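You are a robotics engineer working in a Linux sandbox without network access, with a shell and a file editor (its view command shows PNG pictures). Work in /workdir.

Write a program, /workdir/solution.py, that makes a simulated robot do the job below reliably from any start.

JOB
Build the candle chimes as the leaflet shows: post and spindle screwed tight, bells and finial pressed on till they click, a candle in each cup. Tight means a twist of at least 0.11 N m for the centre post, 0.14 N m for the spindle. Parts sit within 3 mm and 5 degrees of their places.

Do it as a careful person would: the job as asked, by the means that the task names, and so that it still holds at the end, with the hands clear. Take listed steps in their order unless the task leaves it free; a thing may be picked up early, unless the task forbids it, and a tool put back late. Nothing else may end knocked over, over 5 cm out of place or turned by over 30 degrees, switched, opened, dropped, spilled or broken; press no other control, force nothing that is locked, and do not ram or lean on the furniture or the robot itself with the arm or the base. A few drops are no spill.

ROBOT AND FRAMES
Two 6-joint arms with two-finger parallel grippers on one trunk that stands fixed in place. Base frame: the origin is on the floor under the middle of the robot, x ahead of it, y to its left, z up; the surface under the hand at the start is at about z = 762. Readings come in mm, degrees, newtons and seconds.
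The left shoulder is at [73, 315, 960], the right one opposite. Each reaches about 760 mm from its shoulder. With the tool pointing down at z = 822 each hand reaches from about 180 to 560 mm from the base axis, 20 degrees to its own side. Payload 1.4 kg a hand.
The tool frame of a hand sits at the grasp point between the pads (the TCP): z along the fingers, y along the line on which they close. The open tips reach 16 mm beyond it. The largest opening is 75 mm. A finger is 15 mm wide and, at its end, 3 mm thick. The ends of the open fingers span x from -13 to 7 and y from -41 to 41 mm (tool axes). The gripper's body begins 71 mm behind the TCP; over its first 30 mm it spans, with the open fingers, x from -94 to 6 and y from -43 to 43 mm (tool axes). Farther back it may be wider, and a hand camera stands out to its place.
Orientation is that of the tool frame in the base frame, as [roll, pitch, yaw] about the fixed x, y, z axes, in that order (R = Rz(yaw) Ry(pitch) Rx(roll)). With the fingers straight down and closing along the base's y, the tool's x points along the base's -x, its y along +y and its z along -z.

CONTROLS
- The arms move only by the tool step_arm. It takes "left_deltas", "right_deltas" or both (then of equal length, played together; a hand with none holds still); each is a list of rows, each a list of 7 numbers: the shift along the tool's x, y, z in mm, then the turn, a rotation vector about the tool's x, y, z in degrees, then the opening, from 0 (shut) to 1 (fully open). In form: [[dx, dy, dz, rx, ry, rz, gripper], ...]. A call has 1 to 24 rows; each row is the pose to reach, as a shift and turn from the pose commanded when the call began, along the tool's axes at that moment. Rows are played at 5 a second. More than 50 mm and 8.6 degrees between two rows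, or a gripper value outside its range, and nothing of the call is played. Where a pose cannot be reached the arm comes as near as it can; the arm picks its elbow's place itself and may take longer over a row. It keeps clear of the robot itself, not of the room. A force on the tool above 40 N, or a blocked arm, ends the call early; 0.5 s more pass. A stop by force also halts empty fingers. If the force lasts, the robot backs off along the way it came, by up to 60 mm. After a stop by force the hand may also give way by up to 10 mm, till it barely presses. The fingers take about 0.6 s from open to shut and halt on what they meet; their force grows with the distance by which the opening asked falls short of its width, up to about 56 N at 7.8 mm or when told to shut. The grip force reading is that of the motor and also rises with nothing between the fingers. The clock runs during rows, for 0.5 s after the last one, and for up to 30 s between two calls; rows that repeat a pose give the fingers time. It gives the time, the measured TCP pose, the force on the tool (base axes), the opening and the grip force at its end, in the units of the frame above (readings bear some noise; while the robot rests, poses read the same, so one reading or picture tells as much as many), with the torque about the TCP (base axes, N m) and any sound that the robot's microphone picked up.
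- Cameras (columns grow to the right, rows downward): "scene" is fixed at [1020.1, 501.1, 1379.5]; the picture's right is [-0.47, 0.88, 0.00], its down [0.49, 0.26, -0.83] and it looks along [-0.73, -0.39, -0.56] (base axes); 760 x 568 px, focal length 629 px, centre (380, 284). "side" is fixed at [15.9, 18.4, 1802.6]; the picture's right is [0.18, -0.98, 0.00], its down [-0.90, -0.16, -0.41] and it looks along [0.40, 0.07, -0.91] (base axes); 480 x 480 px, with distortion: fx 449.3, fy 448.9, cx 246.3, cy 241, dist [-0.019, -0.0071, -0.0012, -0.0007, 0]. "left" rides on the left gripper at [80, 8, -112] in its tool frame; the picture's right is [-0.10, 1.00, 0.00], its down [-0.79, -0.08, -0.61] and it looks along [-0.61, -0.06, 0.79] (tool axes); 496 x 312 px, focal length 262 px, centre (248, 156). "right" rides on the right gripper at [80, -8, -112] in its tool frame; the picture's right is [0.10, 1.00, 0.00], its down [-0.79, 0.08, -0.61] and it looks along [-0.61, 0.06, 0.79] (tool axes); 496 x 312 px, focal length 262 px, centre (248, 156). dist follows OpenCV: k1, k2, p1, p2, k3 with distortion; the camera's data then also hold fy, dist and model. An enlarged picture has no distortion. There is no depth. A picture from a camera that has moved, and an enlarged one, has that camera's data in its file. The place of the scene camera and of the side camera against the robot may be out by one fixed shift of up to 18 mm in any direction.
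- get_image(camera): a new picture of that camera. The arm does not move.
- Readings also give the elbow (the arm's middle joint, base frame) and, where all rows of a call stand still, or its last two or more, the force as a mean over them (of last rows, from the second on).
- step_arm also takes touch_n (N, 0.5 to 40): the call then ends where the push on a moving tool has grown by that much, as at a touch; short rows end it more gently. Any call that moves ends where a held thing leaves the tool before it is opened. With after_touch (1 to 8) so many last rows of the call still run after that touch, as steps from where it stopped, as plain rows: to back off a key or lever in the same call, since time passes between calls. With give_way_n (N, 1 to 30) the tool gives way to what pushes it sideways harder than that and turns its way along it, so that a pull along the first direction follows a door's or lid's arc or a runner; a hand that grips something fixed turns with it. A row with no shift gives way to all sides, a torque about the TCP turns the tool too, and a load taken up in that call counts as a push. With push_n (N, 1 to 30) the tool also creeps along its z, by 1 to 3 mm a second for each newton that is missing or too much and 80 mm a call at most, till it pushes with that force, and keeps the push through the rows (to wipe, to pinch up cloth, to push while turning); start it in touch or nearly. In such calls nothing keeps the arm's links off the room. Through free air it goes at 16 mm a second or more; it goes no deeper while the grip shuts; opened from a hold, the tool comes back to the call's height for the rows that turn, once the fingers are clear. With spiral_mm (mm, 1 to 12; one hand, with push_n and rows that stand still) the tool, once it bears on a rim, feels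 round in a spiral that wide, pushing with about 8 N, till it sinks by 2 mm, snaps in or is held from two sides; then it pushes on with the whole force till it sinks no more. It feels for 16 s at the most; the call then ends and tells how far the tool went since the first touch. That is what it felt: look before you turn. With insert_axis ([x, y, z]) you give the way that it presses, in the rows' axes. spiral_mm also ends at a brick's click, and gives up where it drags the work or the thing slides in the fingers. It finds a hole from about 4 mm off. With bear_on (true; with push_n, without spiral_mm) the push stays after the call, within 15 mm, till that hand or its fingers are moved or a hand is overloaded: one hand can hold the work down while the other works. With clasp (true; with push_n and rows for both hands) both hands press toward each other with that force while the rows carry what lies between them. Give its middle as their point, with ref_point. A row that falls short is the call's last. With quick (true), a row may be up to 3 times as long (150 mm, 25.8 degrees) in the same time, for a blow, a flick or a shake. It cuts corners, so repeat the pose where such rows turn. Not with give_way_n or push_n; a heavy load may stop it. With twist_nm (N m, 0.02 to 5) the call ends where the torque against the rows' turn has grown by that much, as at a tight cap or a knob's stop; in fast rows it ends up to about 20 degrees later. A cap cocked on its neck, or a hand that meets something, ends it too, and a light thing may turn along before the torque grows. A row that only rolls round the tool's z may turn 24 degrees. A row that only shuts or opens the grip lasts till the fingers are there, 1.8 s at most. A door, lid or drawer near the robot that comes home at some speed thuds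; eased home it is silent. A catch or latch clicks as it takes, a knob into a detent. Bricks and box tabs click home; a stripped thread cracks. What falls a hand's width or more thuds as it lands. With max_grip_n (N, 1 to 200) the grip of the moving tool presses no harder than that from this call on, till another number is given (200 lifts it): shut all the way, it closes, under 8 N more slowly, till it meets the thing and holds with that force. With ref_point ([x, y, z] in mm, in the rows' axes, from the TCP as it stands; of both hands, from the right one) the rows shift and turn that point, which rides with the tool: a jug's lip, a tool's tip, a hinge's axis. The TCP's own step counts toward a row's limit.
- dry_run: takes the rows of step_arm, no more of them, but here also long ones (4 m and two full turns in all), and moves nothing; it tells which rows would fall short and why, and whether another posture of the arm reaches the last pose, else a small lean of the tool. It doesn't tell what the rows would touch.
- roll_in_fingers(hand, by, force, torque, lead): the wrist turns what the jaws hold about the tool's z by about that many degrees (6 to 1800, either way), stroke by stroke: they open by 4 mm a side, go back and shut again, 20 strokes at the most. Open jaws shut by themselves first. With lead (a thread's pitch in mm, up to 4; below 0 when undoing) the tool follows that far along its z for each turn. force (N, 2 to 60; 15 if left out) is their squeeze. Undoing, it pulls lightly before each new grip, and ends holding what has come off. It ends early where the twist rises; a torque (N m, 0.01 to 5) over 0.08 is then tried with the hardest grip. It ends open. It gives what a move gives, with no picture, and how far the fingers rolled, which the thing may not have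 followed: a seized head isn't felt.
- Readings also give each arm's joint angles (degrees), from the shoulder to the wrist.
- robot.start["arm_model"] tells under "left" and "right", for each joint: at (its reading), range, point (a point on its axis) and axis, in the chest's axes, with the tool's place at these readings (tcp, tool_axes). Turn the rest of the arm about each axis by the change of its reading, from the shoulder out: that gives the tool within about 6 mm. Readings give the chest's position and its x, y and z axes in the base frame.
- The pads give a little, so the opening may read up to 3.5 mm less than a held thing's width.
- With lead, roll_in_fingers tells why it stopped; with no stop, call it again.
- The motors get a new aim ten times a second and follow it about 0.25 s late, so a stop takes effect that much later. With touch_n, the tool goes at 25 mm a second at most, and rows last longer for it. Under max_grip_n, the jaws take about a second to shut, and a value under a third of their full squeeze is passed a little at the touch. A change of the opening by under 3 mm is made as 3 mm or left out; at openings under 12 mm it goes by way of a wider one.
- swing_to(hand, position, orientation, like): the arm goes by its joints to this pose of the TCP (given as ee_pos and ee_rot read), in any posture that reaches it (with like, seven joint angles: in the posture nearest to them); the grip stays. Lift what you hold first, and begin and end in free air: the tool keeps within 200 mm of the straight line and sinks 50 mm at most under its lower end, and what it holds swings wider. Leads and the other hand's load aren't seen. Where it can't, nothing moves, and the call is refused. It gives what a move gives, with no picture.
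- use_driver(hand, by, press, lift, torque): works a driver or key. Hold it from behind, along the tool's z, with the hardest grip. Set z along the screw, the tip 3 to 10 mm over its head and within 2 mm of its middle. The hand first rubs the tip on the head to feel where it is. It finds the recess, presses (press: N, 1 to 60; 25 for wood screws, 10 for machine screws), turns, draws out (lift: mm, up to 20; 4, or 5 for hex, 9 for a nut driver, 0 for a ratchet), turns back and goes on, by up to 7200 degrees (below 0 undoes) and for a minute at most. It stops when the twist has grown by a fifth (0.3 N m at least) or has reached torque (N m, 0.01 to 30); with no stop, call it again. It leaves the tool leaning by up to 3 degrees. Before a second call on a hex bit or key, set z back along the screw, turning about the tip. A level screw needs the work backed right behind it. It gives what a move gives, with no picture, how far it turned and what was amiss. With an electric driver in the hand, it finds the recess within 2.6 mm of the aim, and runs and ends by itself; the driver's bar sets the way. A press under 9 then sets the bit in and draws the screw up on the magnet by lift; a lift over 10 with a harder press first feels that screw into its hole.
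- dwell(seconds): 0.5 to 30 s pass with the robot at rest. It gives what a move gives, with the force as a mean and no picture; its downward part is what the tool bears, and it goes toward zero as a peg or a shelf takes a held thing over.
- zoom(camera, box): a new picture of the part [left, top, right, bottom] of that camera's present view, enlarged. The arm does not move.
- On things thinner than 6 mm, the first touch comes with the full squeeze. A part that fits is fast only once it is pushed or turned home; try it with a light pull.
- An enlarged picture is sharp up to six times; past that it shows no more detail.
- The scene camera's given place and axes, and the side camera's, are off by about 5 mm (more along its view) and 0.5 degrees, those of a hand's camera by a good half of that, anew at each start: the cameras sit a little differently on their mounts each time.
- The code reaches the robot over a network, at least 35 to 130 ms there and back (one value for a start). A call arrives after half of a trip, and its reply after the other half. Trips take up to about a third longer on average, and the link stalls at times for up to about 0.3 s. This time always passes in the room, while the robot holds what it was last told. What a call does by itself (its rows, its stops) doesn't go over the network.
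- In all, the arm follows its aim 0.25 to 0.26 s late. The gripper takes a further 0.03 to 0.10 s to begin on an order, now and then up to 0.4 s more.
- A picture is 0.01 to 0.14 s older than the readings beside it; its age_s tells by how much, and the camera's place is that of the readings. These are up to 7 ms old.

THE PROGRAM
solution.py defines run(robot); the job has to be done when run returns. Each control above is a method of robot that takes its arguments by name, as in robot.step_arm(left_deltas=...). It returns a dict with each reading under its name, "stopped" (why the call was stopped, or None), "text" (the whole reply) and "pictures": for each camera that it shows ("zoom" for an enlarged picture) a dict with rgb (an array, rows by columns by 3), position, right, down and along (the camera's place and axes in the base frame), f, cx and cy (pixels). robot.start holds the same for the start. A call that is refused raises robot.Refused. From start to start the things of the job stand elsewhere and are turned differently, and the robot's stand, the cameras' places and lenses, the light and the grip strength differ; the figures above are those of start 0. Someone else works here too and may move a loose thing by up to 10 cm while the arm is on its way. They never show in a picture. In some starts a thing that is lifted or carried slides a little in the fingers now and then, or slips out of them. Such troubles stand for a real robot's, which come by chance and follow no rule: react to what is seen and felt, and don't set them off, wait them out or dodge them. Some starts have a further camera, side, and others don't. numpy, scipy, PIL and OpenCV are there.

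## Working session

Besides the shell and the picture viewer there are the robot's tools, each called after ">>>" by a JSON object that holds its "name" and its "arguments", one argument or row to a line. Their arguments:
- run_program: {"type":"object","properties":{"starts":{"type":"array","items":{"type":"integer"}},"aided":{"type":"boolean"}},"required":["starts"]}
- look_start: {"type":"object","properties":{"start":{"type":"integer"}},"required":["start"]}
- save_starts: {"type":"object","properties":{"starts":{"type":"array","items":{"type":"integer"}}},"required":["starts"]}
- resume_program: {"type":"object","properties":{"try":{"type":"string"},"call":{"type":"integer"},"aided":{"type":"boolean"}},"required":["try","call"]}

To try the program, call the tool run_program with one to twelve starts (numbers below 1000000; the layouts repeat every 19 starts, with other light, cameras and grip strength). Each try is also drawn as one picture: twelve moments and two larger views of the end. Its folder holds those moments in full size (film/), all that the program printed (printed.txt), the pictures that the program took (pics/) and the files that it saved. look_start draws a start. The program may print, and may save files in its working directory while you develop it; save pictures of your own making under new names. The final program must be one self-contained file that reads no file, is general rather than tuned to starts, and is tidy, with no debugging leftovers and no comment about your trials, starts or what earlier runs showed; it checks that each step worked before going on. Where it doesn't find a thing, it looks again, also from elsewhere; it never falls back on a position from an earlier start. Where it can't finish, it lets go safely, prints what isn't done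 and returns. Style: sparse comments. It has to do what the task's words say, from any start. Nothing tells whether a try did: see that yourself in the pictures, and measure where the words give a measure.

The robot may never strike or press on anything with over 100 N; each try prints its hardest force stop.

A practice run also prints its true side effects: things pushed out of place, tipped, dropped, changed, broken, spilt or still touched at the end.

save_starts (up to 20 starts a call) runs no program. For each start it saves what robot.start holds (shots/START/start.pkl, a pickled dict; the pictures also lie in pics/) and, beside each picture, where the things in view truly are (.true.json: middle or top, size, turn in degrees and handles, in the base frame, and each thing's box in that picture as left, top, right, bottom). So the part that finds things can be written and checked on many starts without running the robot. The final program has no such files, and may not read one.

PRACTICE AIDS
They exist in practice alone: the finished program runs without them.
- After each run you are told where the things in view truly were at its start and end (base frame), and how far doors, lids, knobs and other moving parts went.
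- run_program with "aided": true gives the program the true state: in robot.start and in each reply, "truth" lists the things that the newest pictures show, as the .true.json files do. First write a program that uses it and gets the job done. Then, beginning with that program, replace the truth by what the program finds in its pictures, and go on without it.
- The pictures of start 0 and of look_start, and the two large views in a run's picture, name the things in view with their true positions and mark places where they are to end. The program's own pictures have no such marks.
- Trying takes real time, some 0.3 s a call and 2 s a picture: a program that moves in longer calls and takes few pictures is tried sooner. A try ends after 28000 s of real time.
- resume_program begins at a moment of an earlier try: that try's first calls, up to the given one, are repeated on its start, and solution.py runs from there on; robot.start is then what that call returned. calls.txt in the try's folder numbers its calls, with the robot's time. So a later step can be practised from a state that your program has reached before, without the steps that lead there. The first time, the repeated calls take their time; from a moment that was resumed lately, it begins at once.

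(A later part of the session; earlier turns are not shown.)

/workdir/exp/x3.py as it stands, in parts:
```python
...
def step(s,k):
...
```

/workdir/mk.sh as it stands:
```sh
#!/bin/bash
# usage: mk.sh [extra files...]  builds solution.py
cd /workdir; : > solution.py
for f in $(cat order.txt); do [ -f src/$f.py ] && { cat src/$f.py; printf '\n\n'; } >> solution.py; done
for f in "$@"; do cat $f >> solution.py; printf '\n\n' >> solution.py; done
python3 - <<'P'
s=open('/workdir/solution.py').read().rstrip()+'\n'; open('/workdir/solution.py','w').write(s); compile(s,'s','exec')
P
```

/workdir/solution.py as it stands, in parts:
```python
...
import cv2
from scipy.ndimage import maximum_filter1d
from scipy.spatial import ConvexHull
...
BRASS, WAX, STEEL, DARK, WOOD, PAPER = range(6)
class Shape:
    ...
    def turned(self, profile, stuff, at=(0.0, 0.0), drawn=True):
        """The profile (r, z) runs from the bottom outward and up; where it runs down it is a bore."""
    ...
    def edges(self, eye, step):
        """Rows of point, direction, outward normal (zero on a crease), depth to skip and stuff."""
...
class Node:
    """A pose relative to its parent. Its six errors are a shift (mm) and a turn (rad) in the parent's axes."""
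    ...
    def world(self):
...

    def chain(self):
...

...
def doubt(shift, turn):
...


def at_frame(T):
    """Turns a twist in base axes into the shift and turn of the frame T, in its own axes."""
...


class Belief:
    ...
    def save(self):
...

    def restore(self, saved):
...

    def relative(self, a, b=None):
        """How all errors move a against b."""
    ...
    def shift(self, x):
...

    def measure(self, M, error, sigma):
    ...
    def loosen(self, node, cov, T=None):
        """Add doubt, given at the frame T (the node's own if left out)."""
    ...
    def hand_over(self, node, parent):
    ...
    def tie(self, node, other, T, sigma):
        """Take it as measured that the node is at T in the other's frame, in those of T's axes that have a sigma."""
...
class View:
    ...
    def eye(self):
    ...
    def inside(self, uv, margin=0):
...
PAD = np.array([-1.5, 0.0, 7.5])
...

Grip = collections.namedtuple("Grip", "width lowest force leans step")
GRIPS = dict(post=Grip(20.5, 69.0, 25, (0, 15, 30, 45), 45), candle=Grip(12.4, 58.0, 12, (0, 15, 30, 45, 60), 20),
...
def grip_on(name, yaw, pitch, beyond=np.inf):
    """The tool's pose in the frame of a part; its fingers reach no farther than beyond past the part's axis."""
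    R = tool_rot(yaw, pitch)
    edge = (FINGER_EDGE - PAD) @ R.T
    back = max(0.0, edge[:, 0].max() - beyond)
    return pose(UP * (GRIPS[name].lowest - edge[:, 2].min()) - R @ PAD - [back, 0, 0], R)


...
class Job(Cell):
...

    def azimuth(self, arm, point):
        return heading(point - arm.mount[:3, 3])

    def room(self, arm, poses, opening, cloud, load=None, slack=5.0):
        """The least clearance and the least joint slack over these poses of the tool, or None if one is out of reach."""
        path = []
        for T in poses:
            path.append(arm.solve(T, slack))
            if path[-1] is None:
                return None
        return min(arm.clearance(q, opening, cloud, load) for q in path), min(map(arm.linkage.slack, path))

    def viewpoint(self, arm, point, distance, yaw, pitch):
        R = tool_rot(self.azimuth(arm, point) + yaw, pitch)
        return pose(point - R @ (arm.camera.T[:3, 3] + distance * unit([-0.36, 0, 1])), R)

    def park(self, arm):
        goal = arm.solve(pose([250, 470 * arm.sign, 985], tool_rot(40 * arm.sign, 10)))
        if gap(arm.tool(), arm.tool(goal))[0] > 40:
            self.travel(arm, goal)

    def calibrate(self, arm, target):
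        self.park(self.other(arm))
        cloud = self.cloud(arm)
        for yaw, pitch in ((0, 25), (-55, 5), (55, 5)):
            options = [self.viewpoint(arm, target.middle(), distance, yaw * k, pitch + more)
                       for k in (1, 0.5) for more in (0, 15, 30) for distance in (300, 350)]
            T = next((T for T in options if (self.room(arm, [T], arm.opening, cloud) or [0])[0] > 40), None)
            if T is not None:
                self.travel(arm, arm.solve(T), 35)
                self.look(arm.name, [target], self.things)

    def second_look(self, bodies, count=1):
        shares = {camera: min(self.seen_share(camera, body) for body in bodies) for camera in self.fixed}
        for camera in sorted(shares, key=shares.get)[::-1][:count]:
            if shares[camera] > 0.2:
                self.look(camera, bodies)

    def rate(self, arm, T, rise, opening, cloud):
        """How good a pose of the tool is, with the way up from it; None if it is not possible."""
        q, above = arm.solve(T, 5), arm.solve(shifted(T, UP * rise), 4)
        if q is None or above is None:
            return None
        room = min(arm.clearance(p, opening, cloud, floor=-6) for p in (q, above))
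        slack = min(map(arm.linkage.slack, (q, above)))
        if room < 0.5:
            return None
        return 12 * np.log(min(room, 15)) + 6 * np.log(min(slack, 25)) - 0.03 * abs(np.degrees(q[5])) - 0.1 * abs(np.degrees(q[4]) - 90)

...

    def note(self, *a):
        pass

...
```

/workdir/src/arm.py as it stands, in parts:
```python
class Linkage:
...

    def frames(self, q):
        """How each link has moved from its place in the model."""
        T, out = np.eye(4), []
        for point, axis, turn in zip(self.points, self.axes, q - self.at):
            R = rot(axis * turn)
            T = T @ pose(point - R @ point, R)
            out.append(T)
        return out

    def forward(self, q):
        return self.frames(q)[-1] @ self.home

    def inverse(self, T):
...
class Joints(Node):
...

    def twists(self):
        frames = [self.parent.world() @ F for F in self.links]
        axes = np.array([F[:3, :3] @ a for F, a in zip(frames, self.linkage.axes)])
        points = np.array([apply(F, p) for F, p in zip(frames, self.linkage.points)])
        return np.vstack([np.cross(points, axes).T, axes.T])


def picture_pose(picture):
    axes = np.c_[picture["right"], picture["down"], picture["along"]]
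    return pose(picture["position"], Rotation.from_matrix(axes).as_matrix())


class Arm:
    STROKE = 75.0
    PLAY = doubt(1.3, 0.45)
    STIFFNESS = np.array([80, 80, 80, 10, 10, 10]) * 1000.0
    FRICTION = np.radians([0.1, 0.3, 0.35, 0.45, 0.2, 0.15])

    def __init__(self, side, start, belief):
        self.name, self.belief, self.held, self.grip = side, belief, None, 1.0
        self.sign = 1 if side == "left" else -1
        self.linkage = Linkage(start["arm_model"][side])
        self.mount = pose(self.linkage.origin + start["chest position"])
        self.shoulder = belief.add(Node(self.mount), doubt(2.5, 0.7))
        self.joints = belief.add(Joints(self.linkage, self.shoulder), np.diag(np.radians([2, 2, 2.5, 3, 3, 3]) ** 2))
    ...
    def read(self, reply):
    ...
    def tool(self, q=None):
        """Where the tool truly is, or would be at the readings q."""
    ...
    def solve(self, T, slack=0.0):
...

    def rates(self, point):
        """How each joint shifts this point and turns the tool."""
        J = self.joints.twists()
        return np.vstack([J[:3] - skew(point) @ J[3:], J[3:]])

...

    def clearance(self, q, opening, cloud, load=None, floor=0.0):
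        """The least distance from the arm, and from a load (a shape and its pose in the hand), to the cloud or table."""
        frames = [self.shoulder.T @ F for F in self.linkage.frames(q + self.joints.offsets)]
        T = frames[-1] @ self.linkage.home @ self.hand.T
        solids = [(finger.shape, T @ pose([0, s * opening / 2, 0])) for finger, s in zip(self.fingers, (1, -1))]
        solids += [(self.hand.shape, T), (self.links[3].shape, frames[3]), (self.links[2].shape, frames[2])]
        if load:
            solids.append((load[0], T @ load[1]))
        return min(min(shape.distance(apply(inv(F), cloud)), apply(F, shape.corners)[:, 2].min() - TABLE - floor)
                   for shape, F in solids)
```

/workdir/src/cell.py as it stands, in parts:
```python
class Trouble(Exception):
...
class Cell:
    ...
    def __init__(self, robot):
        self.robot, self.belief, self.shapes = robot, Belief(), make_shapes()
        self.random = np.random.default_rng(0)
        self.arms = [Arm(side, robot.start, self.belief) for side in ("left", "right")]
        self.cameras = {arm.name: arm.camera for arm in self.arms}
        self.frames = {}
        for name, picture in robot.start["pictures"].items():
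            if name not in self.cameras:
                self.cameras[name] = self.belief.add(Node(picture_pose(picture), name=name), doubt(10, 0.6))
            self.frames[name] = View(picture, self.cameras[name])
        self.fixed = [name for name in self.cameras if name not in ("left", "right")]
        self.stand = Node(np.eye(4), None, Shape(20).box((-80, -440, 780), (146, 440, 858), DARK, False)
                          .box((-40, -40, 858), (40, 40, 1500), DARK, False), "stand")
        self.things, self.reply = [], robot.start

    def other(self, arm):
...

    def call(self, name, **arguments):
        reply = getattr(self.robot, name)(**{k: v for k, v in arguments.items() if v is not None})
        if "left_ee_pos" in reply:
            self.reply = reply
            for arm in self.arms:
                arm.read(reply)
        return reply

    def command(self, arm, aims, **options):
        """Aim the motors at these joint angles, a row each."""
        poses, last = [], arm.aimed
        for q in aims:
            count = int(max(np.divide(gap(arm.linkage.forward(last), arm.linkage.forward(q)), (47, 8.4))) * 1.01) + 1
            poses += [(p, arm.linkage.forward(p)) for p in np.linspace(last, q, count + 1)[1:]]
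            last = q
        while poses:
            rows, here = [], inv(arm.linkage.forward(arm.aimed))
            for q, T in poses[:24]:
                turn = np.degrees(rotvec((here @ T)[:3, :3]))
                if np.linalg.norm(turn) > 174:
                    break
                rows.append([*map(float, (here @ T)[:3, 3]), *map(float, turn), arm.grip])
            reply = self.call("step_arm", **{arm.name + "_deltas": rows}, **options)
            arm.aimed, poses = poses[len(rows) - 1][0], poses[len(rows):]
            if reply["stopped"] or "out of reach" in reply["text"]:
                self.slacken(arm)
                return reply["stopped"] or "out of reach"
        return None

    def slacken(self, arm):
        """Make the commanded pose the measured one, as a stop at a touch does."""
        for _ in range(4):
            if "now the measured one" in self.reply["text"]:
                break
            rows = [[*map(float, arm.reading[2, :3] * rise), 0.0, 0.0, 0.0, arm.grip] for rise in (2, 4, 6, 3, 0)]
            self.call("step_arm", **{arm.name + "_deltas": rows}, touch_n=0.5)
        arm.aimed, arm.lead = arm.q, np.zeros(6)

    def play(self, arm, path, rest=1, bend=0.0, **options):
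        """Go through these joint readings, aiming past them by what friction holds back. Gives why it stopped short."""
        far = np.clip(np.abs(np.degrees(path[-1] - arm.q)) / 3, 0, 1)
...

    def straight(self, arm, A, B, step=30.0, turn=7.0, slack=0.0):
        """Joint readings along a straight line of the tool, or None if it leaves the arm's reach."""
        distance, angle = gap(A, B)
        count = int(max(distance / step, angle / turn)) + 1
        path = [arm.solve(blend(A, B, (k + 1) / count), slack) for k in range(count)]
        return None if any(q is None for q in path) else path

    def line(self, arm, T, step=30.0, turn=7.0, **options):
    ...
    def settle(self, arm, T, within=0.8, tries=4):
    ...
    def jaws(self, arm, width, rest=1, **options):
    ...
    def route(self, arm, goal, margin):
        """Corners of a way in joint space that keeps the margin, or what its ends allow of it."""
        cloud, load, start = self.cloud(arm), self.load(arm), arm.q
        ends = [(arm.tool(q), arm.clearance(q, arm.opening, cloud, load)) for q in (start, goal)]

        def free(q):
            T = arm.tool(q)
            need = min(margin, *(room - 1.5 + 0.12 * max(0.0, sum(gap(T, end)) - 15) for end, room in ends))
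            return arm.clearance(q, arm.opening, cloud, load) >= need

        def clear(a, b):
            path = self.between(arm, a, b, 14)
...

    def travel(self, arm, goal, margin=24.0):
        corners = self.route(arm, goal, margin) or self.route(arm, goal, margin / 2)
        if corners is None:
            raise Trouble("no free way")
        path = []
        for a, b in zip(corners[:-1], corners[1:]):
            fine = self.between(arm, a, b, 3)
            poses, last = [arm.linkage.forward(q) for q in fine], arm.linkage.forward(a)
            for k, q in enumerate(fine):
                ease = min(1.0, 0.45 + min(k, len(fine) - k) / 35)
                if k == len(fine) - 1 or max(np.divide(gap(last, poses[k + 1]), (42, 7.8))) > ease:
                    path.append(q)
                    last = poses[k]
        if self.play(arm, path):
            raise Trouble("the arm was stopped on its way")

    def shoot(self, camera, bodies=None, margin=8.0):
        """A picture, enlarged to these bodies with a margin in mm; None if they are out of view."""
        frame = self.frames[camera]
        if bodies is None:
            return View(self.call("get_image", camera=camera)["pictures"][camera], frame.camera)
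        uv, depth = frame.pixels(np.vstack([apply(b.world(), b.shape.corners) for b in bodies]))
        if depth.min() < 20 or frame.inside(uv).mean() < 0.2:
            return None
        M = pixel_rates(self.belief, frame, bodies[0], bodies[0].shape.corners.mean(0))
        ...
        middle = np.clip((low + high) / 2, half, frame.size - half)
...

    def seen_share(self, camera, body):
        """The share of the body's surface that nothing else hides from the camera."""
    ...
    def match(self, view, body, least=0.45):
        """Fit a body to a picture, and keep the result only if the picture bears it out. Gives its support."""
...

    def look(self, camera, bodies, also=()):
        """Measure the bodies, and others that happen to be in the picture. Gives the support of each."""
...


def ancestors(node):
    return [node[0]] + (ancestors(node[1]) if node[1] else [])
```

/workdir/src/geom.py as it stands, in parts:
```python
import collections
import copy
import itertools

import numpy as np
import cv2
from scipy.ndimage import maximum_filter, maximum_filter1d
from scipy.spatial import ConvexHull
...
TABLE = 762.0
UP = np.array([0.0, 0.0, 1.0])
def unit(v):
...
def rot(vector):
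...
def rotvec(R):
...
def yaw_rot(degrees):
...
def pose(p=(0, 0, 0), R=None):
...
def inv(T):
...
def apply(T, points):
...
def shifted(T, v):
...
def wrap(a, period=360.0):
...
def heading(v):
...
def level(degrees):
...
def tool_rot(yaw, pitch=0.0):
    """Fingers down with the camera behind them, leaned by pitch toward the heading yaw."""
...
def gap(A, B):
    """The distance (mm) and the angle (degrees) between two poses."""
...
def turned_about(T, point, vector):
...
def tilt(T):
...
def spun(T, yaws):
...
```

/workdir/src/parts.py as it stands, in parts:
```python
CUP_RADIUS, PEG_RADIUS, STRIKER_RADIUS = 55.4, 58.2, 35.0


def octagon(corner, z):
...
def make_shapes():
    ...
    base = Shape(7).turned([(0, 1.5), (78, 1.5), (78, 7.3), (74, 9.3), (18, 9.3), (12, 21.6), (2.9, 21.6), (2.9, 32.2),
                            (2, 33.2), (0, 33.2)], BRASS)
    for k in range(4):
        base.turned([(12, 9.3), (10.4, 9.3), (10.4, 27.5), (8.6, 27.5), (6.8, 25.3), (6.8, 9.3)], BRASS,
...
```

```bash
cd /workdir && cp -r src src_v2 && python3 - <<'P'
def edit(p,pairs):
    s=open(p).read()
    for a,b in pairs:
        assert a in s,(p,a)
        s=s.replace(a,b)
    open(p,'w').write(s)
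def between(p,a,b,new):
    s=open(p).read(); i=s.index(a); j=s.index(b,i) if b else len(s); open(p,'w').write(s[:i]+new+s[j:])
edit('src/geom.py',[("import itertools\n","import itertools\nimport re\n")])
edit('src/parts.py',[("""(2, 33.2), (0, 33.2)], BRASS)
""","""(2, 33.2), (0, 33.2)], BRASS).turned([(66, 0), (66, 1.5)], DARK, drawn=False)
""")])
# arm
between('src/arm.py',"    def twists(self):\n        frames","def picture_pose",'''    def twists(self):
        axes, points = self.linkage.hinges([self.parent.world() @ F for F in self.links])
        return np.vstack([np.cross(points, axes).T, axes.T])


''')
edit('src/arm.py',[('''    def forward(self, q):''','''    def hinges(self, frames):
        return (np.array([F[:3, :3] @ a for F, a in zip(frames, self.axes)]),
                np.array([apply(F, p) for F, p in zip(frames, self.points)]))

    def forward(self, q):''')])
between('src/arm.py',"    def rates(self, point):","    def clearance",'''    def frames(self, q):
        return [self.shoulder.T @ F for F in self.linkage.frames(q + self.joints.offsets)]

    def bend(self, q, point):
        """How far the soft joints must be aimed past q for each newton that they push straight down at this point."""
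        axes, points = self.linkage.hinges(self.frames(q))
        return np.cross(axes, points - point)[:, 2] / self.STIFFNESS

    def most_push(self, q, point):
        return float(self.MOST_LAG / np.abs(self.bend(q, point)).max())

''')
edit('src/arm.py',[("        frames = [self.shoulder.T @ F for F in self.linkage.frames(q + self.joints.offsets)]\n        T =","        frames = self.frames(q)\n        T ="),
("    FRICTION = np","    MOST_LAG = np.radians(9.5)\n    FRICTION = np")])
# cell
edit('src/cell.py',[("        self.things, self.reply = [], robot.start\n","        self.things, self.sounds, self.floor = [], [], 0.0\n")])
between('src/cell.py',"    def call(self","    def straight",'''    def call(self, name, **arguments):
        try:
            reply = getattr(self.robot, name)(**{k: v for k, v in arguments.items() if v is not None})
        except self.robot.Refused as refusal:
            raise Trouble(f"{name} was refused: {refusal}")
        if "heard" in reply:
            self.sounds.append(str(reply["heard"]))
        if "left_ee_pos" in reply:
            for arm in self.arms:
                arm.read(reply)
        return reply

    def rows(self, arm, aims):
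        here = inv(arm.linkage.forward(arm.aimed))
        steps = [here @ arm.linkage.forward(q) for q in aims]
        return [[*map(float, T[:3, 3]), *map(float, np.degrees(rotvec(T[:3, :3]))), arm.grip] for T in steps]

    def command(self, arm, aims, **options):
        """Aim the motors at these joint angles, a row each. Gives why the arm stopped short, or None."""
        path = [arm.aimed]
        for q in aims:
            count = int(max(np.divide(gap(arm.linkage.forward(path[-1]), arm.linkage.forward(q)), (46, 8.2))) * 1.01) + 1
            path += list(np.linspace(path[-1], q, count + 1)[1:])
        path = path[1:]
        while path:
            rows = list(itertools.takewhile(lambda row: np.linalg.norm(row[3:6]) < 170, self.rows(arm, path[:24])))
            reply = self.call("step_arm", **{arm.name + "_deltas": rows}, **options)
            arm.aimed, path = path[len(rows) - 1], path[len(rows):]
            stop = reply["stopped"] or ("out of reach" if "out of reach" in reply["text"] else None)
            if stop:
                if "now the measured one" not in stop:
                    self.anchor(arm, reply)
                arm.aimed, arm.lead = arm.q, np.zeros(6)
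            if arm.held and arm.opening < 2.5:
                raise Trouble(f"the {arm.held.name} has slipped out")
            if stop:
                return stop
        return None

    def anchor(self, arm, reply):
        """Make the commanded pose the measured one."""
        position, orientation, like = ([float(v) for v in reply[arm.name + key]] for key in ("_ee_pos", "_ee_rot", "_joint angles"))
        with contextlib.suppress(Trouble):
            self.call("swing_to", hand=arm.name, position=position, orientation=orientation, like=like)

    def allowed(self, arm, q):
        """Whether the robot would take this posture, which it doesn't too near its own body."""
        rows = self.rows(arm, np.linspace(arm.aimed, q, 7)[1:])
        short = re.search(r"fall short: ([^(]*)", self.call("dry_run", **{arm.name + "_deltas": rows})["text"])
        return not short or str(len(rows)) not in short.group(1)

    def play(self, arm, path, rest=1, push=None, **options):
        """Go through these joint readings, aiming past them by what friction holds back and by a push (newtons, point)."""
        far = np.clip(np.abs(np.degrees(path[-1] - arm.q)) / 3, 0, 1)
        lead = (1 - far) * arm.lead + far * arm.FRICTION * np.sign(path[-1] - ([arm.q] + path)[-min(len(path), 5) - 1])
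        old = arm.aimed - arm.q
        leads = [lead + (push[0] * arm.bend(q, push[1]) if push else 0) for q in path]
        aims = [q + old + (leads[k] - old) * min(1, (k + 1) / min(len(path), 3)) for k, q in enumerate(path)]
        stop = self.command(arm, aims + aims[-1:] * rest, **options)
        if not stop and not push:
            arm.lead = np.clip((lead + arm.aimed - arm.q) / 2, -0.016, 0.016)
        return stop

''')
edit('src/geom.py',[("import copy\n","import contextlib\nimport copy\n")])
edit('src/cell.py',[("arm.clearance(q, arm.opening, cloud, load)","arm.clearance(q, arm.opening, cloud, load, self.floor)"),
('''    def travel(self, arm, goal, margin=24.0):
        corners''','''    def travel(self, arm, T, margin=24.0):
        goal = arm.solve(T, -4)
        if goal is None:
            raise Trouble("out of reach")
        corners'''),
('''    def shoot(self''','''    def rise(self, arm, height):
        """Go straight up by this much, or as far of it as the arm reaches."""
        for part in (1, 0.75, 0.5, 0.25):
            path = self.straight(arm, arm.tool(), shifted(arm.tool(), UP * height * part), 10, slack=-4.0)
            if path:
                return self.play(arm, path)
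        return "out of reach"

    def park(self, arm):
        T = pose([250, 470 * arm.sign, 985], tool_rot(40 * arm.sign, 10))
        if gap(arm.tool(), T)[0] > 60:
            self.travel(arm, T)

    def shoot(self''')])
between('src/cell.py',"    def look(self","def ancestors",'''    def follow(self, view, body):
        """Match a body, allowing that it may have slid in the fingers or on the table."""
        before, hand = self.belief.save(), next((arm for arm in self.arms if arm.held is body), None)
        firm = self.match(view, body, 0.33 if hand else 0.45)
        if firm is None or firm > 0.72:
            return firm
        after = self.belief.save()
        self.belief.restore(before)
        if hand:
            self.belief.loosen(body, doubt([4, 0.2, 4], [1, 8, 2]), hand.tool() @ pose(PAD))
        else:
            root = body.chain()[-1]
            self.belief.loosen(root, doubt([7, 7, 0], [0, 0, 6]), pose(root.middle()))
        slid = self.match(view, body, max(0.5, firm + 0.1))
        if not slid:
            self.belief.restore(after)
        return slid or firm

    def look(self, camera, bodies, also=()):
        """Measure the bodies, and others that happen to be in the picture. Gives the support of each."""
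        view = self.shoot(camera, bodies)
        if view is None:
            return [None] * len(bodies)
        for arm in self.arms:
            if arm.name == camera:
                for finger in arm.fingers:
                    self.match(view, finger, 0.6)
        support = {body: self.follow(view, body) for body in sorted(bodies, key=lambda b: -len(b.shape.cloud))}
        for body in also if any(support.values()) else []:
            if body not in bodies and body.name not in ("leaflet", "rack"):
                self.match(view, body, 0.55)
        return [support[body] for body in bodies]

    def second_look(self, bodies):
        """Measure the bodies with the fixed camera that sees them best."""
        shares = {camera: min(self.seen_share(camera, body) for body in bodies) for camera in self.fixed}
        camera = max(shares, key=shares.get)
        return self.look(camera, bodies) if shares[camera] > 0.2 else [None] * len(bodies)

    def watch(self, arm, bodies, also=()):
        """The better support of each body from two cameras; None for one that neither has in view."""
        pairs = zip(self.look(arm.name, bodies, also), self.second_look(bodies))
        return [max((s for s in pair if s is not None), default=None) for pair in pairs]


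''')
edit('src/parts.py',[("STRIKER_RADIUS = 55.4, 58.2, 35.0\n","STRIKER_RADIUS = 55.4, 58.2, 35.0\nPAD = np.array([-1.5, 0.0, 7.5])\n")])
# find
edit('src/geom.py',[("import maximum_filter, maximum_filter1d","import maximum_filter1d")])
between('src/find.py',"        normals = [level","    def refresh",'''        normals = [level(22.5 * k)[:2] for k in range(16)]
        jumps = np.array([np.linalg.norm(self.step(view.colour, n), axis=2) for n in normals])
        plain = 255 * jumps / (jumps + 7) * (jumps / (jumps.max(0) + 1e-3)) ** 3
        self.edges = [np.uint8([p * (0.1 + 0.9 * np.clip(self.step(view.tint[..., k], 2.5 * n) / 0.13, 0, 1))
                                for p, n in zip(plain, normals)]) for k in (0, 1)] + [np.uint8(0.8 * plain)]
        self.widened = {}

''')
between('src/find.py',"        if radius not in self.blurred","    def spots",'''        u, v = np.moveaxis(np.clip(np.round(uv), 0, view.size - 1).astype(int), -1, 0)
        kinds = np.select([(stuff == BRASS) | (stuff == WOOD), stuff == WAX], [0, 1], 2)
        strength = np.zeros(u.shape)
        for kind in np.unique(kinds):
            if (kind, radius) not in self.widened:
                self.widened[kind, radius] = np.array([cv2.dilate(e, np.ones((2 * radius + 1,) * 2)) for e in self.edges[kind]])
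            k = kinds == kind
            strength[:, k] = self.widened[kind, radius][direction[k], v[:, k], u[:, k]] / 255
        return np.where(view.inside(uv, 3) & (depth > 30) & ~self.hidden[v, u], strength, 0.2).mean(1)

''')
edit('src/find.py',[(' + (1.5 if body.name == "base" else 0)',''),('            self.note("try", part, support)\n',''),('            self.note("guess", part, top, apply(first, core))\n',''),
("SLOTS = (-67.5, -22.5, 22.5, 67.5)\n","SLOTS = (-67.5, -22.5, 22.5, 67.5)\nTALLEST = 145.0\n")])
between('src/find.py',"    def note",None,'''    def azimuth(self, arm, point):
        return heading(point - arm.mount[:3, 3])

    def visit(self, arm, point, yaw, pitch):
        """Point the hand's camera at this point from a safe height, as near to that yaw and pitch as can be."""
        cloud, load = self.cloud(arm, alone=True), self.load(arm)
        for share, more, distance in itertools.product((1, 0.5), (0, 15, 30), (310, 360, 420)):
            R = tool_rot(self.azimuth(arm, point) + yaw * share, pitch + more)
            T = pose(point - R @ (arm.camera.T[:3, 3] + distance * unit([-0.36, 0, 1])), R)
            q = arm.solve(T, 5)
            if q is not None and arm.clearance(q, arm.opening, cloud, load, self.floor) > 35:
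                with contextlib.suppress(Trouble):
                    self.park(self.other(arm))
                    self.travel(arm, T, 30)
                    return True
        return False

    def scan(self, camera, least, fallen):
        chart = self.chart(camera)
        for thing in self.things:
            if thing.name in ("base", "wheel", "post", "arm"):
                self.match(chart.live, thing, 0.6)
        for part in self.missing():
            self.detect(chart, part, least, fallen)

    def search(self, near, fallen):
        """Look for what is missing, with the fixed cameras and then from place to place with those on the hands."""
        spots = [np.array([x, y, TABLE]) for x in (250, 410, 560) for y in (-300, -110, 90, 290, 480)]
        spots.sort(key=lambda spot: np.linalg.norm(spot - near) + 400 * ((spot[1] > 0) != (near[1] > 0)) * (not fallen))
        for least, yaw in ((0.68, 0), (0.58, 45)):
            for place in self.fixed + spots:
                if not self.missing():
                    return
                if isinstance(place, str):
                    self.scan(place, least, fallen)
                    continue
                arm = self.arms[int(place[1] < 0)]
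                if self.visit(arm, place, yaw * arm.sign, 0):
                    self.scan(arm.name, least, fallen)
            for arm in self.arms:
                self.park(arm)
        if self.missing():
            raise Trouble("not found: " + ", ".join(part.name for part in self.missing()))

    def survey(self):
        """Find everything, and learn how the arms and cameras truly stand against it."""
        charts, self.floor = [], TALLEST

        def take(camera):
            charts.append(self.chart(camera))
            if self.base in self.things:
                self.match(charts[-1].live, self.base, 0.55)
            else:
                self.detect(charts[-1], self.base, 0.66)

        def place_leaflet():
            for chart in charts:
                chart.refresh()
            self.leaflet.T = leaflet_pose(charts)

        for arm in self.arms[::-1]:
            self.park(self.other(arm))
            for x, y, z, pitch in ((230, 130, 990, -4), (250, 90, 1000, 20), (285, 90, 990, 48)):
                self.travel(arm, pose([x, y * arm.sign, z], tool_rot(-15 * arm.sign, pitch)))
                take(arm.name)
        self.park(self.arms[0])
        for camera in self.fixed:
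            take(camera)
        place_leaflet()
        self.things.append(self.leaflet)
        self.search(np.array([400, 200, TABLE]), False)
        self.floor = 0.0
        for arm in self.arms:
            for yaw, pitch in ((0, 25), (-55, 5), (55, 5)):
                if self.visit(arm, self.base.middle(), yaw, pitch):
                    self.look(arm.name, [self.base], self.things)
        place_leaflet()
''')
edit('src/find.py',[("    return pose(best[1], yaw_rot(best[2])), best[0]","    return pose(best[1], yaw_rot(best[2]))"),(" of all these pictures, and its score."," of all these pictures.")])
P
cat > src/handle.py <<'P'
FINGER_EDGE = np.array([[5.9, 0, 16], [-6.7, 0, 16], [7, 0, -13.4]])

Grip = collections.namedtuple("Grip", "width lowest force leans step")
GRIPS = dict(post=Grip(20.5, 69.0, 25, (0, 15, 30, 45), 45), candle=Grip(12.4, 58.0, 12, (0, 15, 30, 45, 60), 20),
             arm=Grip(18.0, 2.5, 25, (0, -12, 15, 30, 42), 180), bell=Grip(14.0, 16.8, 50, (10, 0, 20, 28, 45), 20),
             wheel=Grip(16.0, 61.0, 25, (0, 15, 30, 45, 55), 20), spindle=Grip(21.0, 1.0, 30, (0, -12, 30, 45, 60), 45),
             finial=Grip(18.0, 1.5, 50, (12, 20, 25, 30, 36, 45), 20))
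LYING_LEANS = (55, 68, 78, 90, 105, -35, -45)
TURNING_LEANS = (90, -90, 75, -75, 105, -105, 60, -60, 120, -120)


class Lost(Trouble):
    def __init__(self, part):
        super().__init__(f"the {part.name} isn't where it was")
        self.part = part


def grip_on(name, yaw, pitch, beyond=np.inf):
    """The tool's pose in the frame of a part; its fingers reach no farther than beyond past the part's axis."""
    R = tool_rot(yaw, pitch)
    edge = (FINGER_EDGE - PAD) @ R.T
    back = max(0.0, edge[:, 0].max() - beyond)
    return pose(UP * (GRIPS[name].lowest - edge[:, 2].min()) - R @ PAD - [back, 0, 0], R)


def grips_for(part, lying_leans=LYING_LEANS):
    """Grips in the part's frame, each with how awkward it is."""
    grip, T = GRIPS[part.name], part.world()
    if tilt(T) < 45:
        return [(grip_on(part.name, yaw, pitch), abs(pitch - grip.leans[0]))
                for pitch in grip.leans for yaw in range(0, 360, grip.step)]
    down = pose(R=yaw_rot(heading(-T[2, :3])))
    beyond = apply(T, UP * (grip.lowest + 7))[2] - TABLE - 2
    return [(down @ grip_on(part.name, 0 if pitch > 0 else 180, pitch, beyond), abs(abs(pitch) - 80)) for pitch in lying_leans]


def headroom(part, G):
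    """How far a grip must be raised for the fingertips to be well over the part."""
    top = apply(part.world(), part.shape.cloud)[:, 2].max()
    return max(45.0, top + 15 - apply(part.world() @ G, FINGER_EDGE)[:, 2].min())


def offset(part, holder, local):
    return inv(holder.world() @ local) @ part.world()


class Handler(Finder):
    """Takes parts up and sets them down."""

    def rate(self, arm, T, rise, opening, cloud):
        """How good a pose of the tool is, with the way up from it; None if it is not possible."""
        q, above = arm.solve(T, 5), arm.solve(shifted(T, UP * rise), 4)
        if q is None or above is None:
            return None
        room = min(arm.clearance(p, opening, cloud, floor=-6) for p in (q, above))
        slack = min(map(arm.linkage.slack, (q, above)))
        if room < 0.5:
            return None
        twist = 0.03 * abs(np.degrees(q[5])) + 0.1 * abs(np.degrees(q[4]) - 90)
        return 12 * np.log(min(room, 15)) + 6 * np.log(min(slack, 25)) - twist

    def picks(self, arm, part, grips):
        """Scores and grips by which this hand can take the part, the best of each lean."""
        cloud, best = self.cloud(arm, alone=True), {}
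        for G, awkward in grips:
            score = self.rate(arm, part.world() @ G, headroom(part, G), GRIPS[part.name].width + 22, cloud)
            key = round(tilt(G)), part.name == "arm" and G[0, 0] > 0, tilt(part.world()) > 45 and G[2, 0] > 0
            if score is not None and score - 0.15 * awkward > best.get(key, [-np.inf])[0]:
                best[key] = (score - 0.15 * awkward, G)
        return list(best.values())

    def best_seat(self, arm, part, G, seats, rise):
        """The score and the seat that suit this grip best, or None."""
        cloud = self.cloud(arm, [part], alone=True)
        rated = [(self.rate(arm, seat @ G, rise, GRIPS[part.name].width + 10, cloud), seat) for seat in seats]
        return max((option for option in rated if option[0] is not None), key=lambda option: option[0], default=None)

    def first_allowed(self, options):
        """Of rows of score, hand, tool poses and more, the best whose poses the robot would take."""
        for option in sorted(options, key=lambda option: -option[0])[:10]:
            arm = option[1]
            self.park(self.other(arm))
            if all(q is not None and self.allowed(arm, q) for q in map(arm.solve, option[2])):
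                return option
        return None

    def grip_options(self, part, seats, rise):
        options = []
        for arm in self.arms:
            for here, G in self.picks(arm, part, grips_for(part)):
                there = self.best_seat(arm, part, G, seats, rise)
                if there:
                    options.append((here + there[0], arm, [part.world() @ G, there[1] @ G], G))
        return options

    def places(self, part, rest):
        """Poses like rest, shifted and turned, in which the part has free table around it; each with the shift."""
        cloud = np.vstack([apply(thing.world(), thing.shape.cloud) for thing in self.things if thing is not part])
        middle = apply(rest, part.shape.corners.mean(0))
        radius = np.hypot(*(apply(rest, part.shape.corners) - middle).T[:2]).max()
        for distance, direction in [(0, 0), *itertools.product((70, 140, 220), range(0, 360, 45))]:
            x, y, _ = place = middle + level(direction) * distance
            if 220 < x < 540 and -320 < y < 440 and np.hypot(*(cloud - place).T[:2]).min() > radius + 18:
                for yaw in range(0, 360, 30):
                    yield shifted(turned_about(rest, middle, UP * np.radians(yaw)), place - middle), distance

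    def turning_options(self, part, seats, rise):
        """Ways to lay the part down elsewhere, so that it can then be taken as its seat needs."""
        width, options, onward = GRIPS[part.name].width + 22, [], []
        clouds = {arm: self.cloud(arm, [part], alone=True) for arm in self.arms}
        for arm, (G, awkward) in itertools.product(self.arms, grips_for(part)):
            there = self.best_seat(arm, part, G, seats, rise)
            if there:
                onward.append((there[0] - 0.15 * awkward, arm, G))
        onward = sorted(onward, key=lambda way: -way[0])[:4]
        picks = [(arm, *pick) for arm in self.arms
                 for pick in sorted(self.picks(arm, part, grips_for(part, TURNING_LEANS)), key=lambda pick: -pick[0])[:2]]
        for place, distance in self.places(part, part.world()):
            again = [(self.rate(arm, place @ G, 45, width, clouds[arm]), there) for there, arm, G in onward]
            then = max((here + there for here, there in again if here is not None), default=None)
            for arm, here, G in picks if then else []:
                down = self.rate(arm, place @ G, 45, width, clouds[arm])
                if down is not None:
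                    options.append((min(here + down, then) + 0.3 * then - 0.02 * distance, arm, [part.world() @ G, place @ G], G, place))
        return options

    def check(self, arm, part):
        """Make sure that the part is where it is thought to be, from just over it."""
        support = self.watch(arm, [part], self.things)[0] or 0.0
        if part.parent is None and (support < 0.6 or tilt(part.world()) > 45):
            before, was = self.belief.save(), part.world()
            self.forget(part)
            if not self.detect(self.chart(arm.name), part, max(0.58, support + 0.05), True):
                self.belief.restore(before)
                self.things += self.family(part)
            elif np.linalg.norm((was - part.world())[:3, 2:] * [60, 1]) > 15:
                raise Trouble(f"the {part.name} has been moved")
            else:
                part.T = pose(part.T[:3, 3], rot(np.cross(was[:3, 2], part.T[:3, 2])) @ was[:3, :3]) if part.name != "arm" else part.T
                return
        if support < 0.5:
            raise Lost(part)

    def approach(self, arm, part, G):
        """Bring the open hand down around the part, looking on the way."""
        self.park(self.other(arm))
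        self.jaws(arm, GRIPS[part.name].width + 24)
        self.travel(arm, shifted(part.world() @ G, UP * headroom(part, G)))
        self.check(arm, part)
        for height in (16, 2):
            if self.line(arm, shifted(part.world() @ G, UP * height), step=8, touch_n=18):
                raise Trouble(f"the hand met something over the {part.name}")
            if self.look(arm.name, [part], self.things if height > 2 else ())[0] == 0 and not self.second_look([part])[0]:
                raise Lost(part)
        self.settle(arm, part.world() @ G, 1.0, 3)

    def close(self, arm, part, force):
        self.jaws(arm, 0, rest=3, max_grip_n=force)
        if not -4.5 < arm.opening - GRIPS[part.name].width < 3:
            raise Trouble(f"the fingers missed the {part.name}")

    def grasp(self, arm, part, G):
        self.approach(arm, part, G)
        self.close(arm, part, GRIPS[part.name].force)
        self.rest = part.world()
        self.belief.hand_over(part, arm.hand)
        arm.held = part
        self.belief.loosen(part, doubt([0.8, 3, 0.8], [3, 1.5, 5]), arm.tool() @ pose(PAD))
        for z in (0, 20):
            point = apply(part.T, apply(inv(part.T), PAD) * UP + UP * z)
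            M = (at_frame(arm.tool() @ pose(point)) @ self.belief.relative(part, arm.hand))[1:2]
            self.belief.measure(M, -point[1:2], [0.3])

    def lift(self, arm, part, G):
        self.grasp(arm, part, G)
        self.rise(arm, 44)
        self.look(arm.name, [part])

    def take(self, part, seats, rise):
        """Get the part into a hand that can bring it to one of the seats, laying it anew first if need be."""
        for arm in self.arms:
            if arm.held is part:
                if self.best_seat(arm, part, inv(part.T), seats, rise - 10):
                    return arm
                self.put_aside(arm)
        direct = self.first_allowed(self.grip_options(part, seats, rise))
        if (direct is None or direct[0] < 68) and part.parent is None:
            turning = self.first_allowed(self.turning_options(part, seats, rise))
            if turning and (direct is None or turning[0] / 1.3 > direct[0] + 8):
                _, arm, _, G, place = turning
                self.lift(arm, part, G)
                self.set_down(arm, place)
                direct = self.first_allowed(self.grip_options(part, seats, rise))
        if direct is None:
            raise Trouble(f"no way to take the {part.name}")
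        self.lift(direct[1], part, direct[3])
        return direct[1]

    def set_down(self, arm, place):
        part = arm.held
        self.travel(arm, shifted(place @ inv(part.T), UP * 45))
        self.look(arm.name, [part])
        self.line(arm, shifted(place @ inv(part.T), UP * 8), step=8, touch_n=18)
        self.sink(arm, Node(np.eye(4)), place)
        self.release(arm, None, doubt([3, 3, 3], [4, 4, 6]))
        self.belief.tie(part, None, place, [np.inf] * 6 if tilt(place) > 45 else [np.inf, np.inf, 0.3, 0.3, 0.3, np.inf])
        self.check(arm, part)

    def put_aside(self, arm):
        """Set the held part down on the table as it lay before."""
        part = arm.held
        rest = shifted(self.rest, UP * (TABLE - apply(self.rest, part.shape.corners)[:, 2].min()))
        best = self.best_seat(arm, part, inv(part.T), [place for place, _ in self.places(part, rest)], 45)
        if best is None:
            raise Trouble(f"no place to set the {part.name} down")
        self.set_down(arm, best[1])

    def aim(self, arm, seat):
        """The tool's pose that puts the held part on the seat; one that is round keeps its heading."""
        T = arm.held.world()
        R = seat[:3, :3] if arm.held.name == "arm" else rot(np.cross(T[:3, 2], seat[:3, 2])) @ T[:3, :3]
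        return pose(seat[:3, 3], R) @ inv(arm.held.T)

    def sink(self, arm, holder, local):
        """Go down in short steps till the part is seated or something holds it up."""
        def height():
            return arm.held.world()[2, 3] - (holder.world() @ local)[2, 3]

        goal = height()
        while goal > -3.5 and height() - goal < 5.5:
            goal = max(goal - 3.0, -3.5)
            self.line(arm, shifted(self.aim(arm, holder.world() @ local), UP * goal), step=1.6, rest=0)

    def release(self, arm, holder, cov):
        part, G = arm.held, inv(arm.held.T)
        self.belief.hand_over(part, holder)
        arm.held = None
        self.command(arm, [arm.q + arm.lead / 2])
        self.jaws(arm, GRIPS[part.name].width + 16, rest=3)
        self.belief.loosen(part, cov, pose(part.middle()))
        self.rise(arm, headroom(part, G))
P
cat > src/job.py <<'P'
Fit = collections.namedtuple("Fit", "holder landing home depth over play")
FITS = dict(post=Fit("base", 26.0, 22.0, 7.2, 7.2, 0.2), candle=Fit("base", 10.0, 10.0, 17.5, 17.5, 1.2),
            arm=Fit("post", 115.2, 115.2, 21.8, 21.8, 0.4), spindle=Fit("post", 133.0, 127.0, 4.0, 4.0, 0.2),
            bell=Fit("arm", 8.0, 7.0, 9.0, 18.4, 0.5), wheel=Fit("spindle", 8.0, 8.0, 22.0, 72.0, 1.0),
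            finial=Fit("wheel", 79.2, 78.2, 9.8, 9.8, 0.5))
TORQUES = dict(post=0.5, spindle=0.37)
ANY_WAY = range(0, 360, 20)


class Job(Handler):
    """Builds the chimes."""

    def holder(self, part):
        return self.named(FITS[part.name].holder)[0]

    def hover(self, arm, holder, local, height):
        """Line the held part up at this height over its seat, which is at local in the holder's frame."""
        part = arm.held
        for _ in range(7):
            self.belief.loosen(part, doubt([0.2, 0, 0.2], [0, 0.3, 0]), arm.tool() @ pose(PAD))
            if self.watch(arm, [part, holder], self.things)[1] == 0 and not any(self.watch(arm, [self.base])):
                raise Lost(self.base)
            seen = offset(part, holder, local)
            for _ in range(5):
                now = offset(part, holder, local)
                if np.hypot(*now[:2, 3]) < 0.7 and tilt(now) < 1.0 and -1.2 < now[2, 3] - height < 2.5:
                    break
                above = height + 0.25 * max(0.0, now[2, 3] - height - 4)
                self.line(arm, shifted(self.aim(arm, holder.world() @ local), UP * above), step=5, rest=0)
            if np.hypot(*seen[:2, 3]) < 1.6 and tilt(seen) < 1.6 and seen[2, 3] < height + 5:
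                break

    def enter(self, arm, holder, local):
        """Lower the held part onto its seat; where it stands on the rim, try again a little aside."""
        part, depth = arm.held, FITS[arm.held.name].depth
        for attempt in range(9):
            aside = shifted(local, level(137.5 * attempt) * 0.55 * np.sqrt(max(0, attempt - 1)))
            self.hover(arm, holder, aside, depth + 3.5)
            self.sink(arm, holder, aside)
            self.watch(arm, [part, holder])
            left = offset(part, holder, local)[2, 3]
            if left < min(depth / 2, 3.0):
                return
            self.line(arm, shifted(arm.tool(), UP * (depth + 4 - left)), step=3, rest=0)
        raise Trouble(f"the {part.name} would not go on")

    def bring(self, part, spot, yaws):
        """Fetch the part and lower it onto its holder at this spot. Gives the hand that holds it there."""
        fit, holder = FITS[part.name], self.holder(part)

        def seats():
            return spun(holder.world() @ pose([*spot, fit.landing]), yaws)

        arm = self.take(part, seats(), fit.over + 16)
        best = self.best_seat(arm, part, inv(part.T), seats(), fit.over + 6)
        if best is None:
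            raise Trouble(f"the {part.name} lies badly in the hand")
        local = inv(holder.world()) @ best[1]
        self.travel(arm, shifted(best[1] @ inv(part.T), UP * (fit.over + 16)))
        self.enter(arm, holder, local)
        return arm

    def leave(self, arm, spot, height):
        """Let go of the part on its holder, and see that it stays there."""
        part, holder = arm.held, self.holder(arm.held)
        self.release(arm, holder, doubt([1, 1, 1.5], [2, 2, 3]))
        self.verify(arm, part, spot, height)

    def verify(self, arm, part, spot, height):
        holder, play, local = self.holder(part), FITS[part.name].play, pose([*spot, height])
        if not self.watch(arm, [part, holder], self.things)[0]:
            raise Lost(part)
        off = offset(part, holder, local)
        if np.hypot(*off[:2, 3]) > 3.5 or abs(off[2, 3]) > 2.5 or tilt(off) > 5:
            raise Trouble(f"the {part.name} doesn't sit right")
        self.belief.tie(part, holder, local, [play, play, 0.5, 2 * play, 2 * play, np.inf])

    def place(self, part, spot=(0, 0), yaws=ANY_WAY):
        self.leave(self.bring(part, spot, yaws), spot, FITS[part.name].home)

    def place_arm(self, part):
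        """The arm lies midway between the candles."""
        between = heading((inv(self.holder(part).world()) @ self.base.world())[:3, 0])
        self.place(part, yaws=between + np.arange(0, 360, 90))
        if abs(wrap(heading((inv(self.base.world()) @ part.world())[:3, 0]), 90)) > 3:
            raise Trouble("the arm lies askew")

    def bear(self, arm, part, newtons, home):
        """Push straight down on the part; the joints stay near home, their angles before the push."""
        goal = 0.3 * home + 0.7 * arm.q + newtons * arm.bend(arm.q, part.world()[:3, 3])
        return self.command(arm, list(np.linspace(arm.aimed, goal, 4)[1:]) + [goal])

    def swing(self, arm, part, angle, newtons=0.0, **options):
        """Turn the tool about the part's axis by this angle, pushing down; gives why it stopped short."""
        start, axis = arm.tool(), part.world()[:3, 3]
        steps = np.linspace(0, angle, int(abs(angle) / 7.8) + 2)[1:]
        path = [arm.solve(turned_about(start, axis, UP * np.radians(a)), -4) for a in steps]
        path = list(itertools.takewhile(lambda q: q is not None, path))
        return self.play(arm, path, rest=0, push=newtons and (newtons, axis), **options) if path else "out of reach"

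    def start_thread(self, part):
        arm = self.bring(part, (0, 0), ANY_WAY)
        cloud, turn = self.cloud(arm), 0
        while turn < 48:
            q = arm.solve(turned_about(arm.tool(), part.world()[:3, 3], -UP * np.radians(turn + 8)), 4)
            if q is None or arm.clearance(q, arm.opening + 16, cloud) < 5 or not self.allowed(arm, q):
                break
            turn += 8
        self.swing(arm, part, -turn, twist_nm=0.2)
        self.leave(arm, (0, 0), FITS[part.name].landing)

    def arc(self, arm, part, pitch):
        """The widest range of headings through which the open hand can turn about an upright part."""
        cloud, width = self.cloud(arm, alone=True), GRIPS[part.name].width
        runs = [[]]
        for yaw in self.azimuth(arm, part.middle()) + np.arange(-104, 105, 8):
            q = arm.solve(pose(part.world()[:3, 3]) @ grip_on(part.name, yaw, pitch), 7)
            if q is not None and arm.clearance(q, width + 18, cloud) > 3.5:
                runs[-1].append(yaw)
            else:
                runs.append([])
        return max(runs, key=len)

    def tighten(self, arm, part, room):
        """Push down, so that the base can't turn along, and turn on by degrees. Tells whether the twist was reached."""
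        self.jaws(arm, 0, rest=2, max_grip_n=200)
        start, home, axis, torque = arm.tool(), arm.q, part.world()[:3, 3], TORQUES[part.name]
        newtons, angle = min(12.0, 0.85 * arm.most_push(home, axis)), 0.0
        for share in (0.35, 0.7, 1):
            self.bear(arm, part, newtons * share, home)
        while angle < room and arm.torque[2] < torque:
            angle += 1.0 if arm.torque[2] > 0.18 else 2.5
            q = arm.solve(turned_about(start, axis, -UP * np.radians(angle)), -4)
            if q is None or self.command(arm, [q + newtons * arm.bend(q, axis)] * 2):
                break
        tight = arm.torque[2] >= torque
        self.bear(arm, part, newtons / 2, arm.q)
        return tight

    def screw(self, part):
        """Turn the part down stroke by stroke till it is tight."""
        grip, holder = GRIPS[part.name], self.holder(part)

        def at(yaw):
            return pose(part.world()[:3, 3]) @ grip_on(part.name, yaw, pitch)

        def facing():
            return arc[0] + wrap(heading(arm.tool()[:3, 1]) - 90 - arc[0] - 90) + 90

        arcs = [(arm, pitch, self.arc(arm, part, pitch)) for arm in self.arms for pitch in grip.leans]
        arm, pitch, arc = max(arcs, key=lambda option: min(len(option[2]), 23) - abs(option[1]) / 10)
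        self.park(self.other(arm))
        for end in (0, -1):
            while len(arc) > 4 and not self.allowed(arm, arm.solve(shifted(at(arc[end]), -UP * 12), -30)):
                arc.pop(end)
        if len(arc) < 5:
            raise Trouble(f"no room to turn the {part.name}")
        arc = arc[(len(arc) - 23) // 2:][:23] if len(arc) > 23 else arc
        self.approach(arm, part, inv(part.world()) @ at(arc[len(arc) // 2]))
        for _ in range(int(3000 / (arc[-1] - arc[0] - 10)) + 3):
            self.swing(arm, part, arc[-1] - facing())
            if not any(self.look(arm.name, [part, holder], self.things)) and not any(self.second_look([part, holder])):
                raise Lost(part)
            self.settle(arm, at(facing()), 1.0, 3)
            self.close(arm, part, 25)
            self.bear(arm, part, 4, arm.q)
            stop = self.swing(arm, part, arc[0] + 8 - facing(), 4, twist_nm=0.18)
            tight = stop and self.tighten(arm, part, min(28, facing() - arc[0]))
            self.bear(arm, part, 0, arm.q)
            self.jaws(arm, grip.width + 20, rest=2)
            self.belief.loosen(part, doubt([0, 0, 0.5], [0, 0, 20]))
            self.belief.loosen(self.base, doubt([2, 2, 0], [0, 0, 7]) if stop else doubt([1, 1, 0], [0, 0, 1.5]))
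            if tight:
                self.rise(arm, headroom(part, inv(part.world()) @ arm.tool()))
                self.watch(arm, [self.base], self.things)
                return self.verify(arm, part, (0, 0), FITS[part.name].home)
        raise Trouble(f"the {part.name} doesn't get tight")

    def press(self, part, spot):
        """Press the part till it clicks, with a steep grip; the wrist is too soft for any other."""
        arm = next((arm for arm in self.arms if arm.held is part), None)
        if arm and arm.most_push(arm.q, part.world()[:3, 3]) < 20:
            self.leave(arm, spot, FITS[part.name].landing)
            arm = None
        if arm is None:
            options = [(score + 3 * min(26, arm.most_push(arm.solve(part.world() @ G), part.world()[:3, 3])), arm, [part.world() @ G], G)
                       for arm in self.arms for score, G in self.picks(arm, part, grips_for(part))]
            best = self.first_allowed(options)
            if best is None:
                raise Trouble(f"no way to press the {part.name}")
            arm = best[1]
            self.grasp(arm, part, best[3])
        home, most, newtons = arm.q, min(31.0, arm.most_push(arm.q, part.world()[:3, 3])), 0.0
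        while newtons < most and not self.clicked():
            newtons = min(most, newtons + (4 if newtons < 12 else 2.5))
            if self.bear(arm, part, newtons, home):
                newtons = 0.0
                break
        for share in (0.6, 0.3, 0):
            self.bear(arm, part, newtons * share, home)
        self.leave(arm, spot, FITS[part.name].home)
        if not self.clicked():
            raise Trouble(f"the {part.name} didn't click")

    def clicked(self):
        return any("snap" in sound or "click" in sound for sound in self.sounds)

    def press_on(self, part, spot=(0, 0)):
        if not self.sits(part, spot):
            self.sounds.clear()
            self.bring(part, spot, ANY_WAY)
        self.press(part, spot)

    def screw_on(self, part):
        if not self.sits(part, (0, 0)):
            self.start_thread(part)
        self.screw(part)

    def sits(self, part, spot):
        """Whether the part is on its holder, if not yet home."""
        if part.parent is not self.holder(part):
            return False
        off = offset(part, part.parent, pose([*spot, FITS[part.name].landing]))
        return np.hypot(*off[:2, 3]) < 3.5 and off[2, 3] < 2.5 and tilt(off) < 8

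    def recover(self, trouble):
        """Back away upward, and find again what has got lost."""
        lost = [trouble.part] if isinstance(trouble, Lost) else []
        for arm in self.arms:
            with contextlib.suppress(Trouble):
                self.command(arm, [arm.q] * 3)
            if arm.held and arm.opening < 2.5:
                self.belief.hand_over(arm.held, None)
                lost.append(arm.held)
                arm.held = None
            if arm.held is None:
                self.jaws(arm, max(arm.opening + 6, 40), rest=2)
            self.rise(arm, max(30, TABLE + TALLEST + 60 - arm.tool()[2, 3]))
        for part in lost:
            root, near = part.chain()[-1], part.middle() * [1, 1, 0] + UP * TABLE
            if root is not part and self.stays(root):
                self.belief.hand_over(part, None)
                root = part
            self.forget(root)
            self.floor = TALLEST
            try:
                self.search(near, True)
            finally:
                self.floor = 0.0

    def stays(self, root):
        arm = self.arms[int(root.middle()[1] < 0)]
        self.visit(arm, root.middle(), 0, 15)
        return any(support and support > 0.55 for support in self.watch(arm, self.family(root)[:3]))

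    def persist(self, action, *arguments):
        trouble = None
        for _ in range(6):
            try:
                if trouble:
                    self.recover(trouble)
                if self.missing():
                    break
                return action(*arguments)
            except Trouble as new:
                trouble = new
        raise trouble

    def steps(self):
        """The leaflet's steps, in its order."""
        post, arm, spindle, wheel, finial = (self.named(name)[0] for name in ("post", "arm", "spindle", "wheel", "finial"))
        candles, bells = self.named("candle"), self.named("bell")
        cups = [level(45 + 90 * k)[:2] * CUP_RADIUS for k in range(4)]
        cups.sort(key=lambda cup: -np.linalg.norm(apply(self.base.world(), [*cup, 0]) - self.rack.middle() + [150, 0, 0]))
        return ([("post screwed tight", self.screw_on, post)]
                + [(f"candle {k + 1} in its cup", self.place, candles[k], cups[k]) for k in range(4)]
                + [("bell arm on the post", self.place_arm, arm), ("spindle screwed tight", self.screw_on, spindle)]
                + [(f"bell {k + 1} pressed on", self.press_on, bells[k], (side * PEG_RADIUS, 0)) for k, side in enumerate((1, -1))]
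                + [("vane wheel on the spindle", self.place, wheel), ("finial pressed on", self.press_on, finial)])

    def withdraw(self):
        for arm in self.arms:
            if arm.held:
                with contextlib.suppress(Trouble):
                    self.put_aside(arm)
            arm.held = None
            with contextlib.suppress(Trouble):
                self.jaws(arm, max(arm.opening + 6, 40), rest=2)
                self.rise(arm, 30)
                self.park(arm)


def run(robot):
    job = Job(robot)
    left = [("everything",)]
    try:
        job.survey()
        left = job.steps()
        while left:
            job.persist(*left[0][1:])
            left.pop(0)
    except Trouble as trouble:
        print(f"Stopped, because {trouble}. Not done: {', '.join(step[0] for step in left)}.")
    job.withdraw()
P
echo "geom shape parts belief sight arm cell find handle job" > order.txt; ./mk.sh && wc -l solution.py
```

```text
1937 solution.py
```

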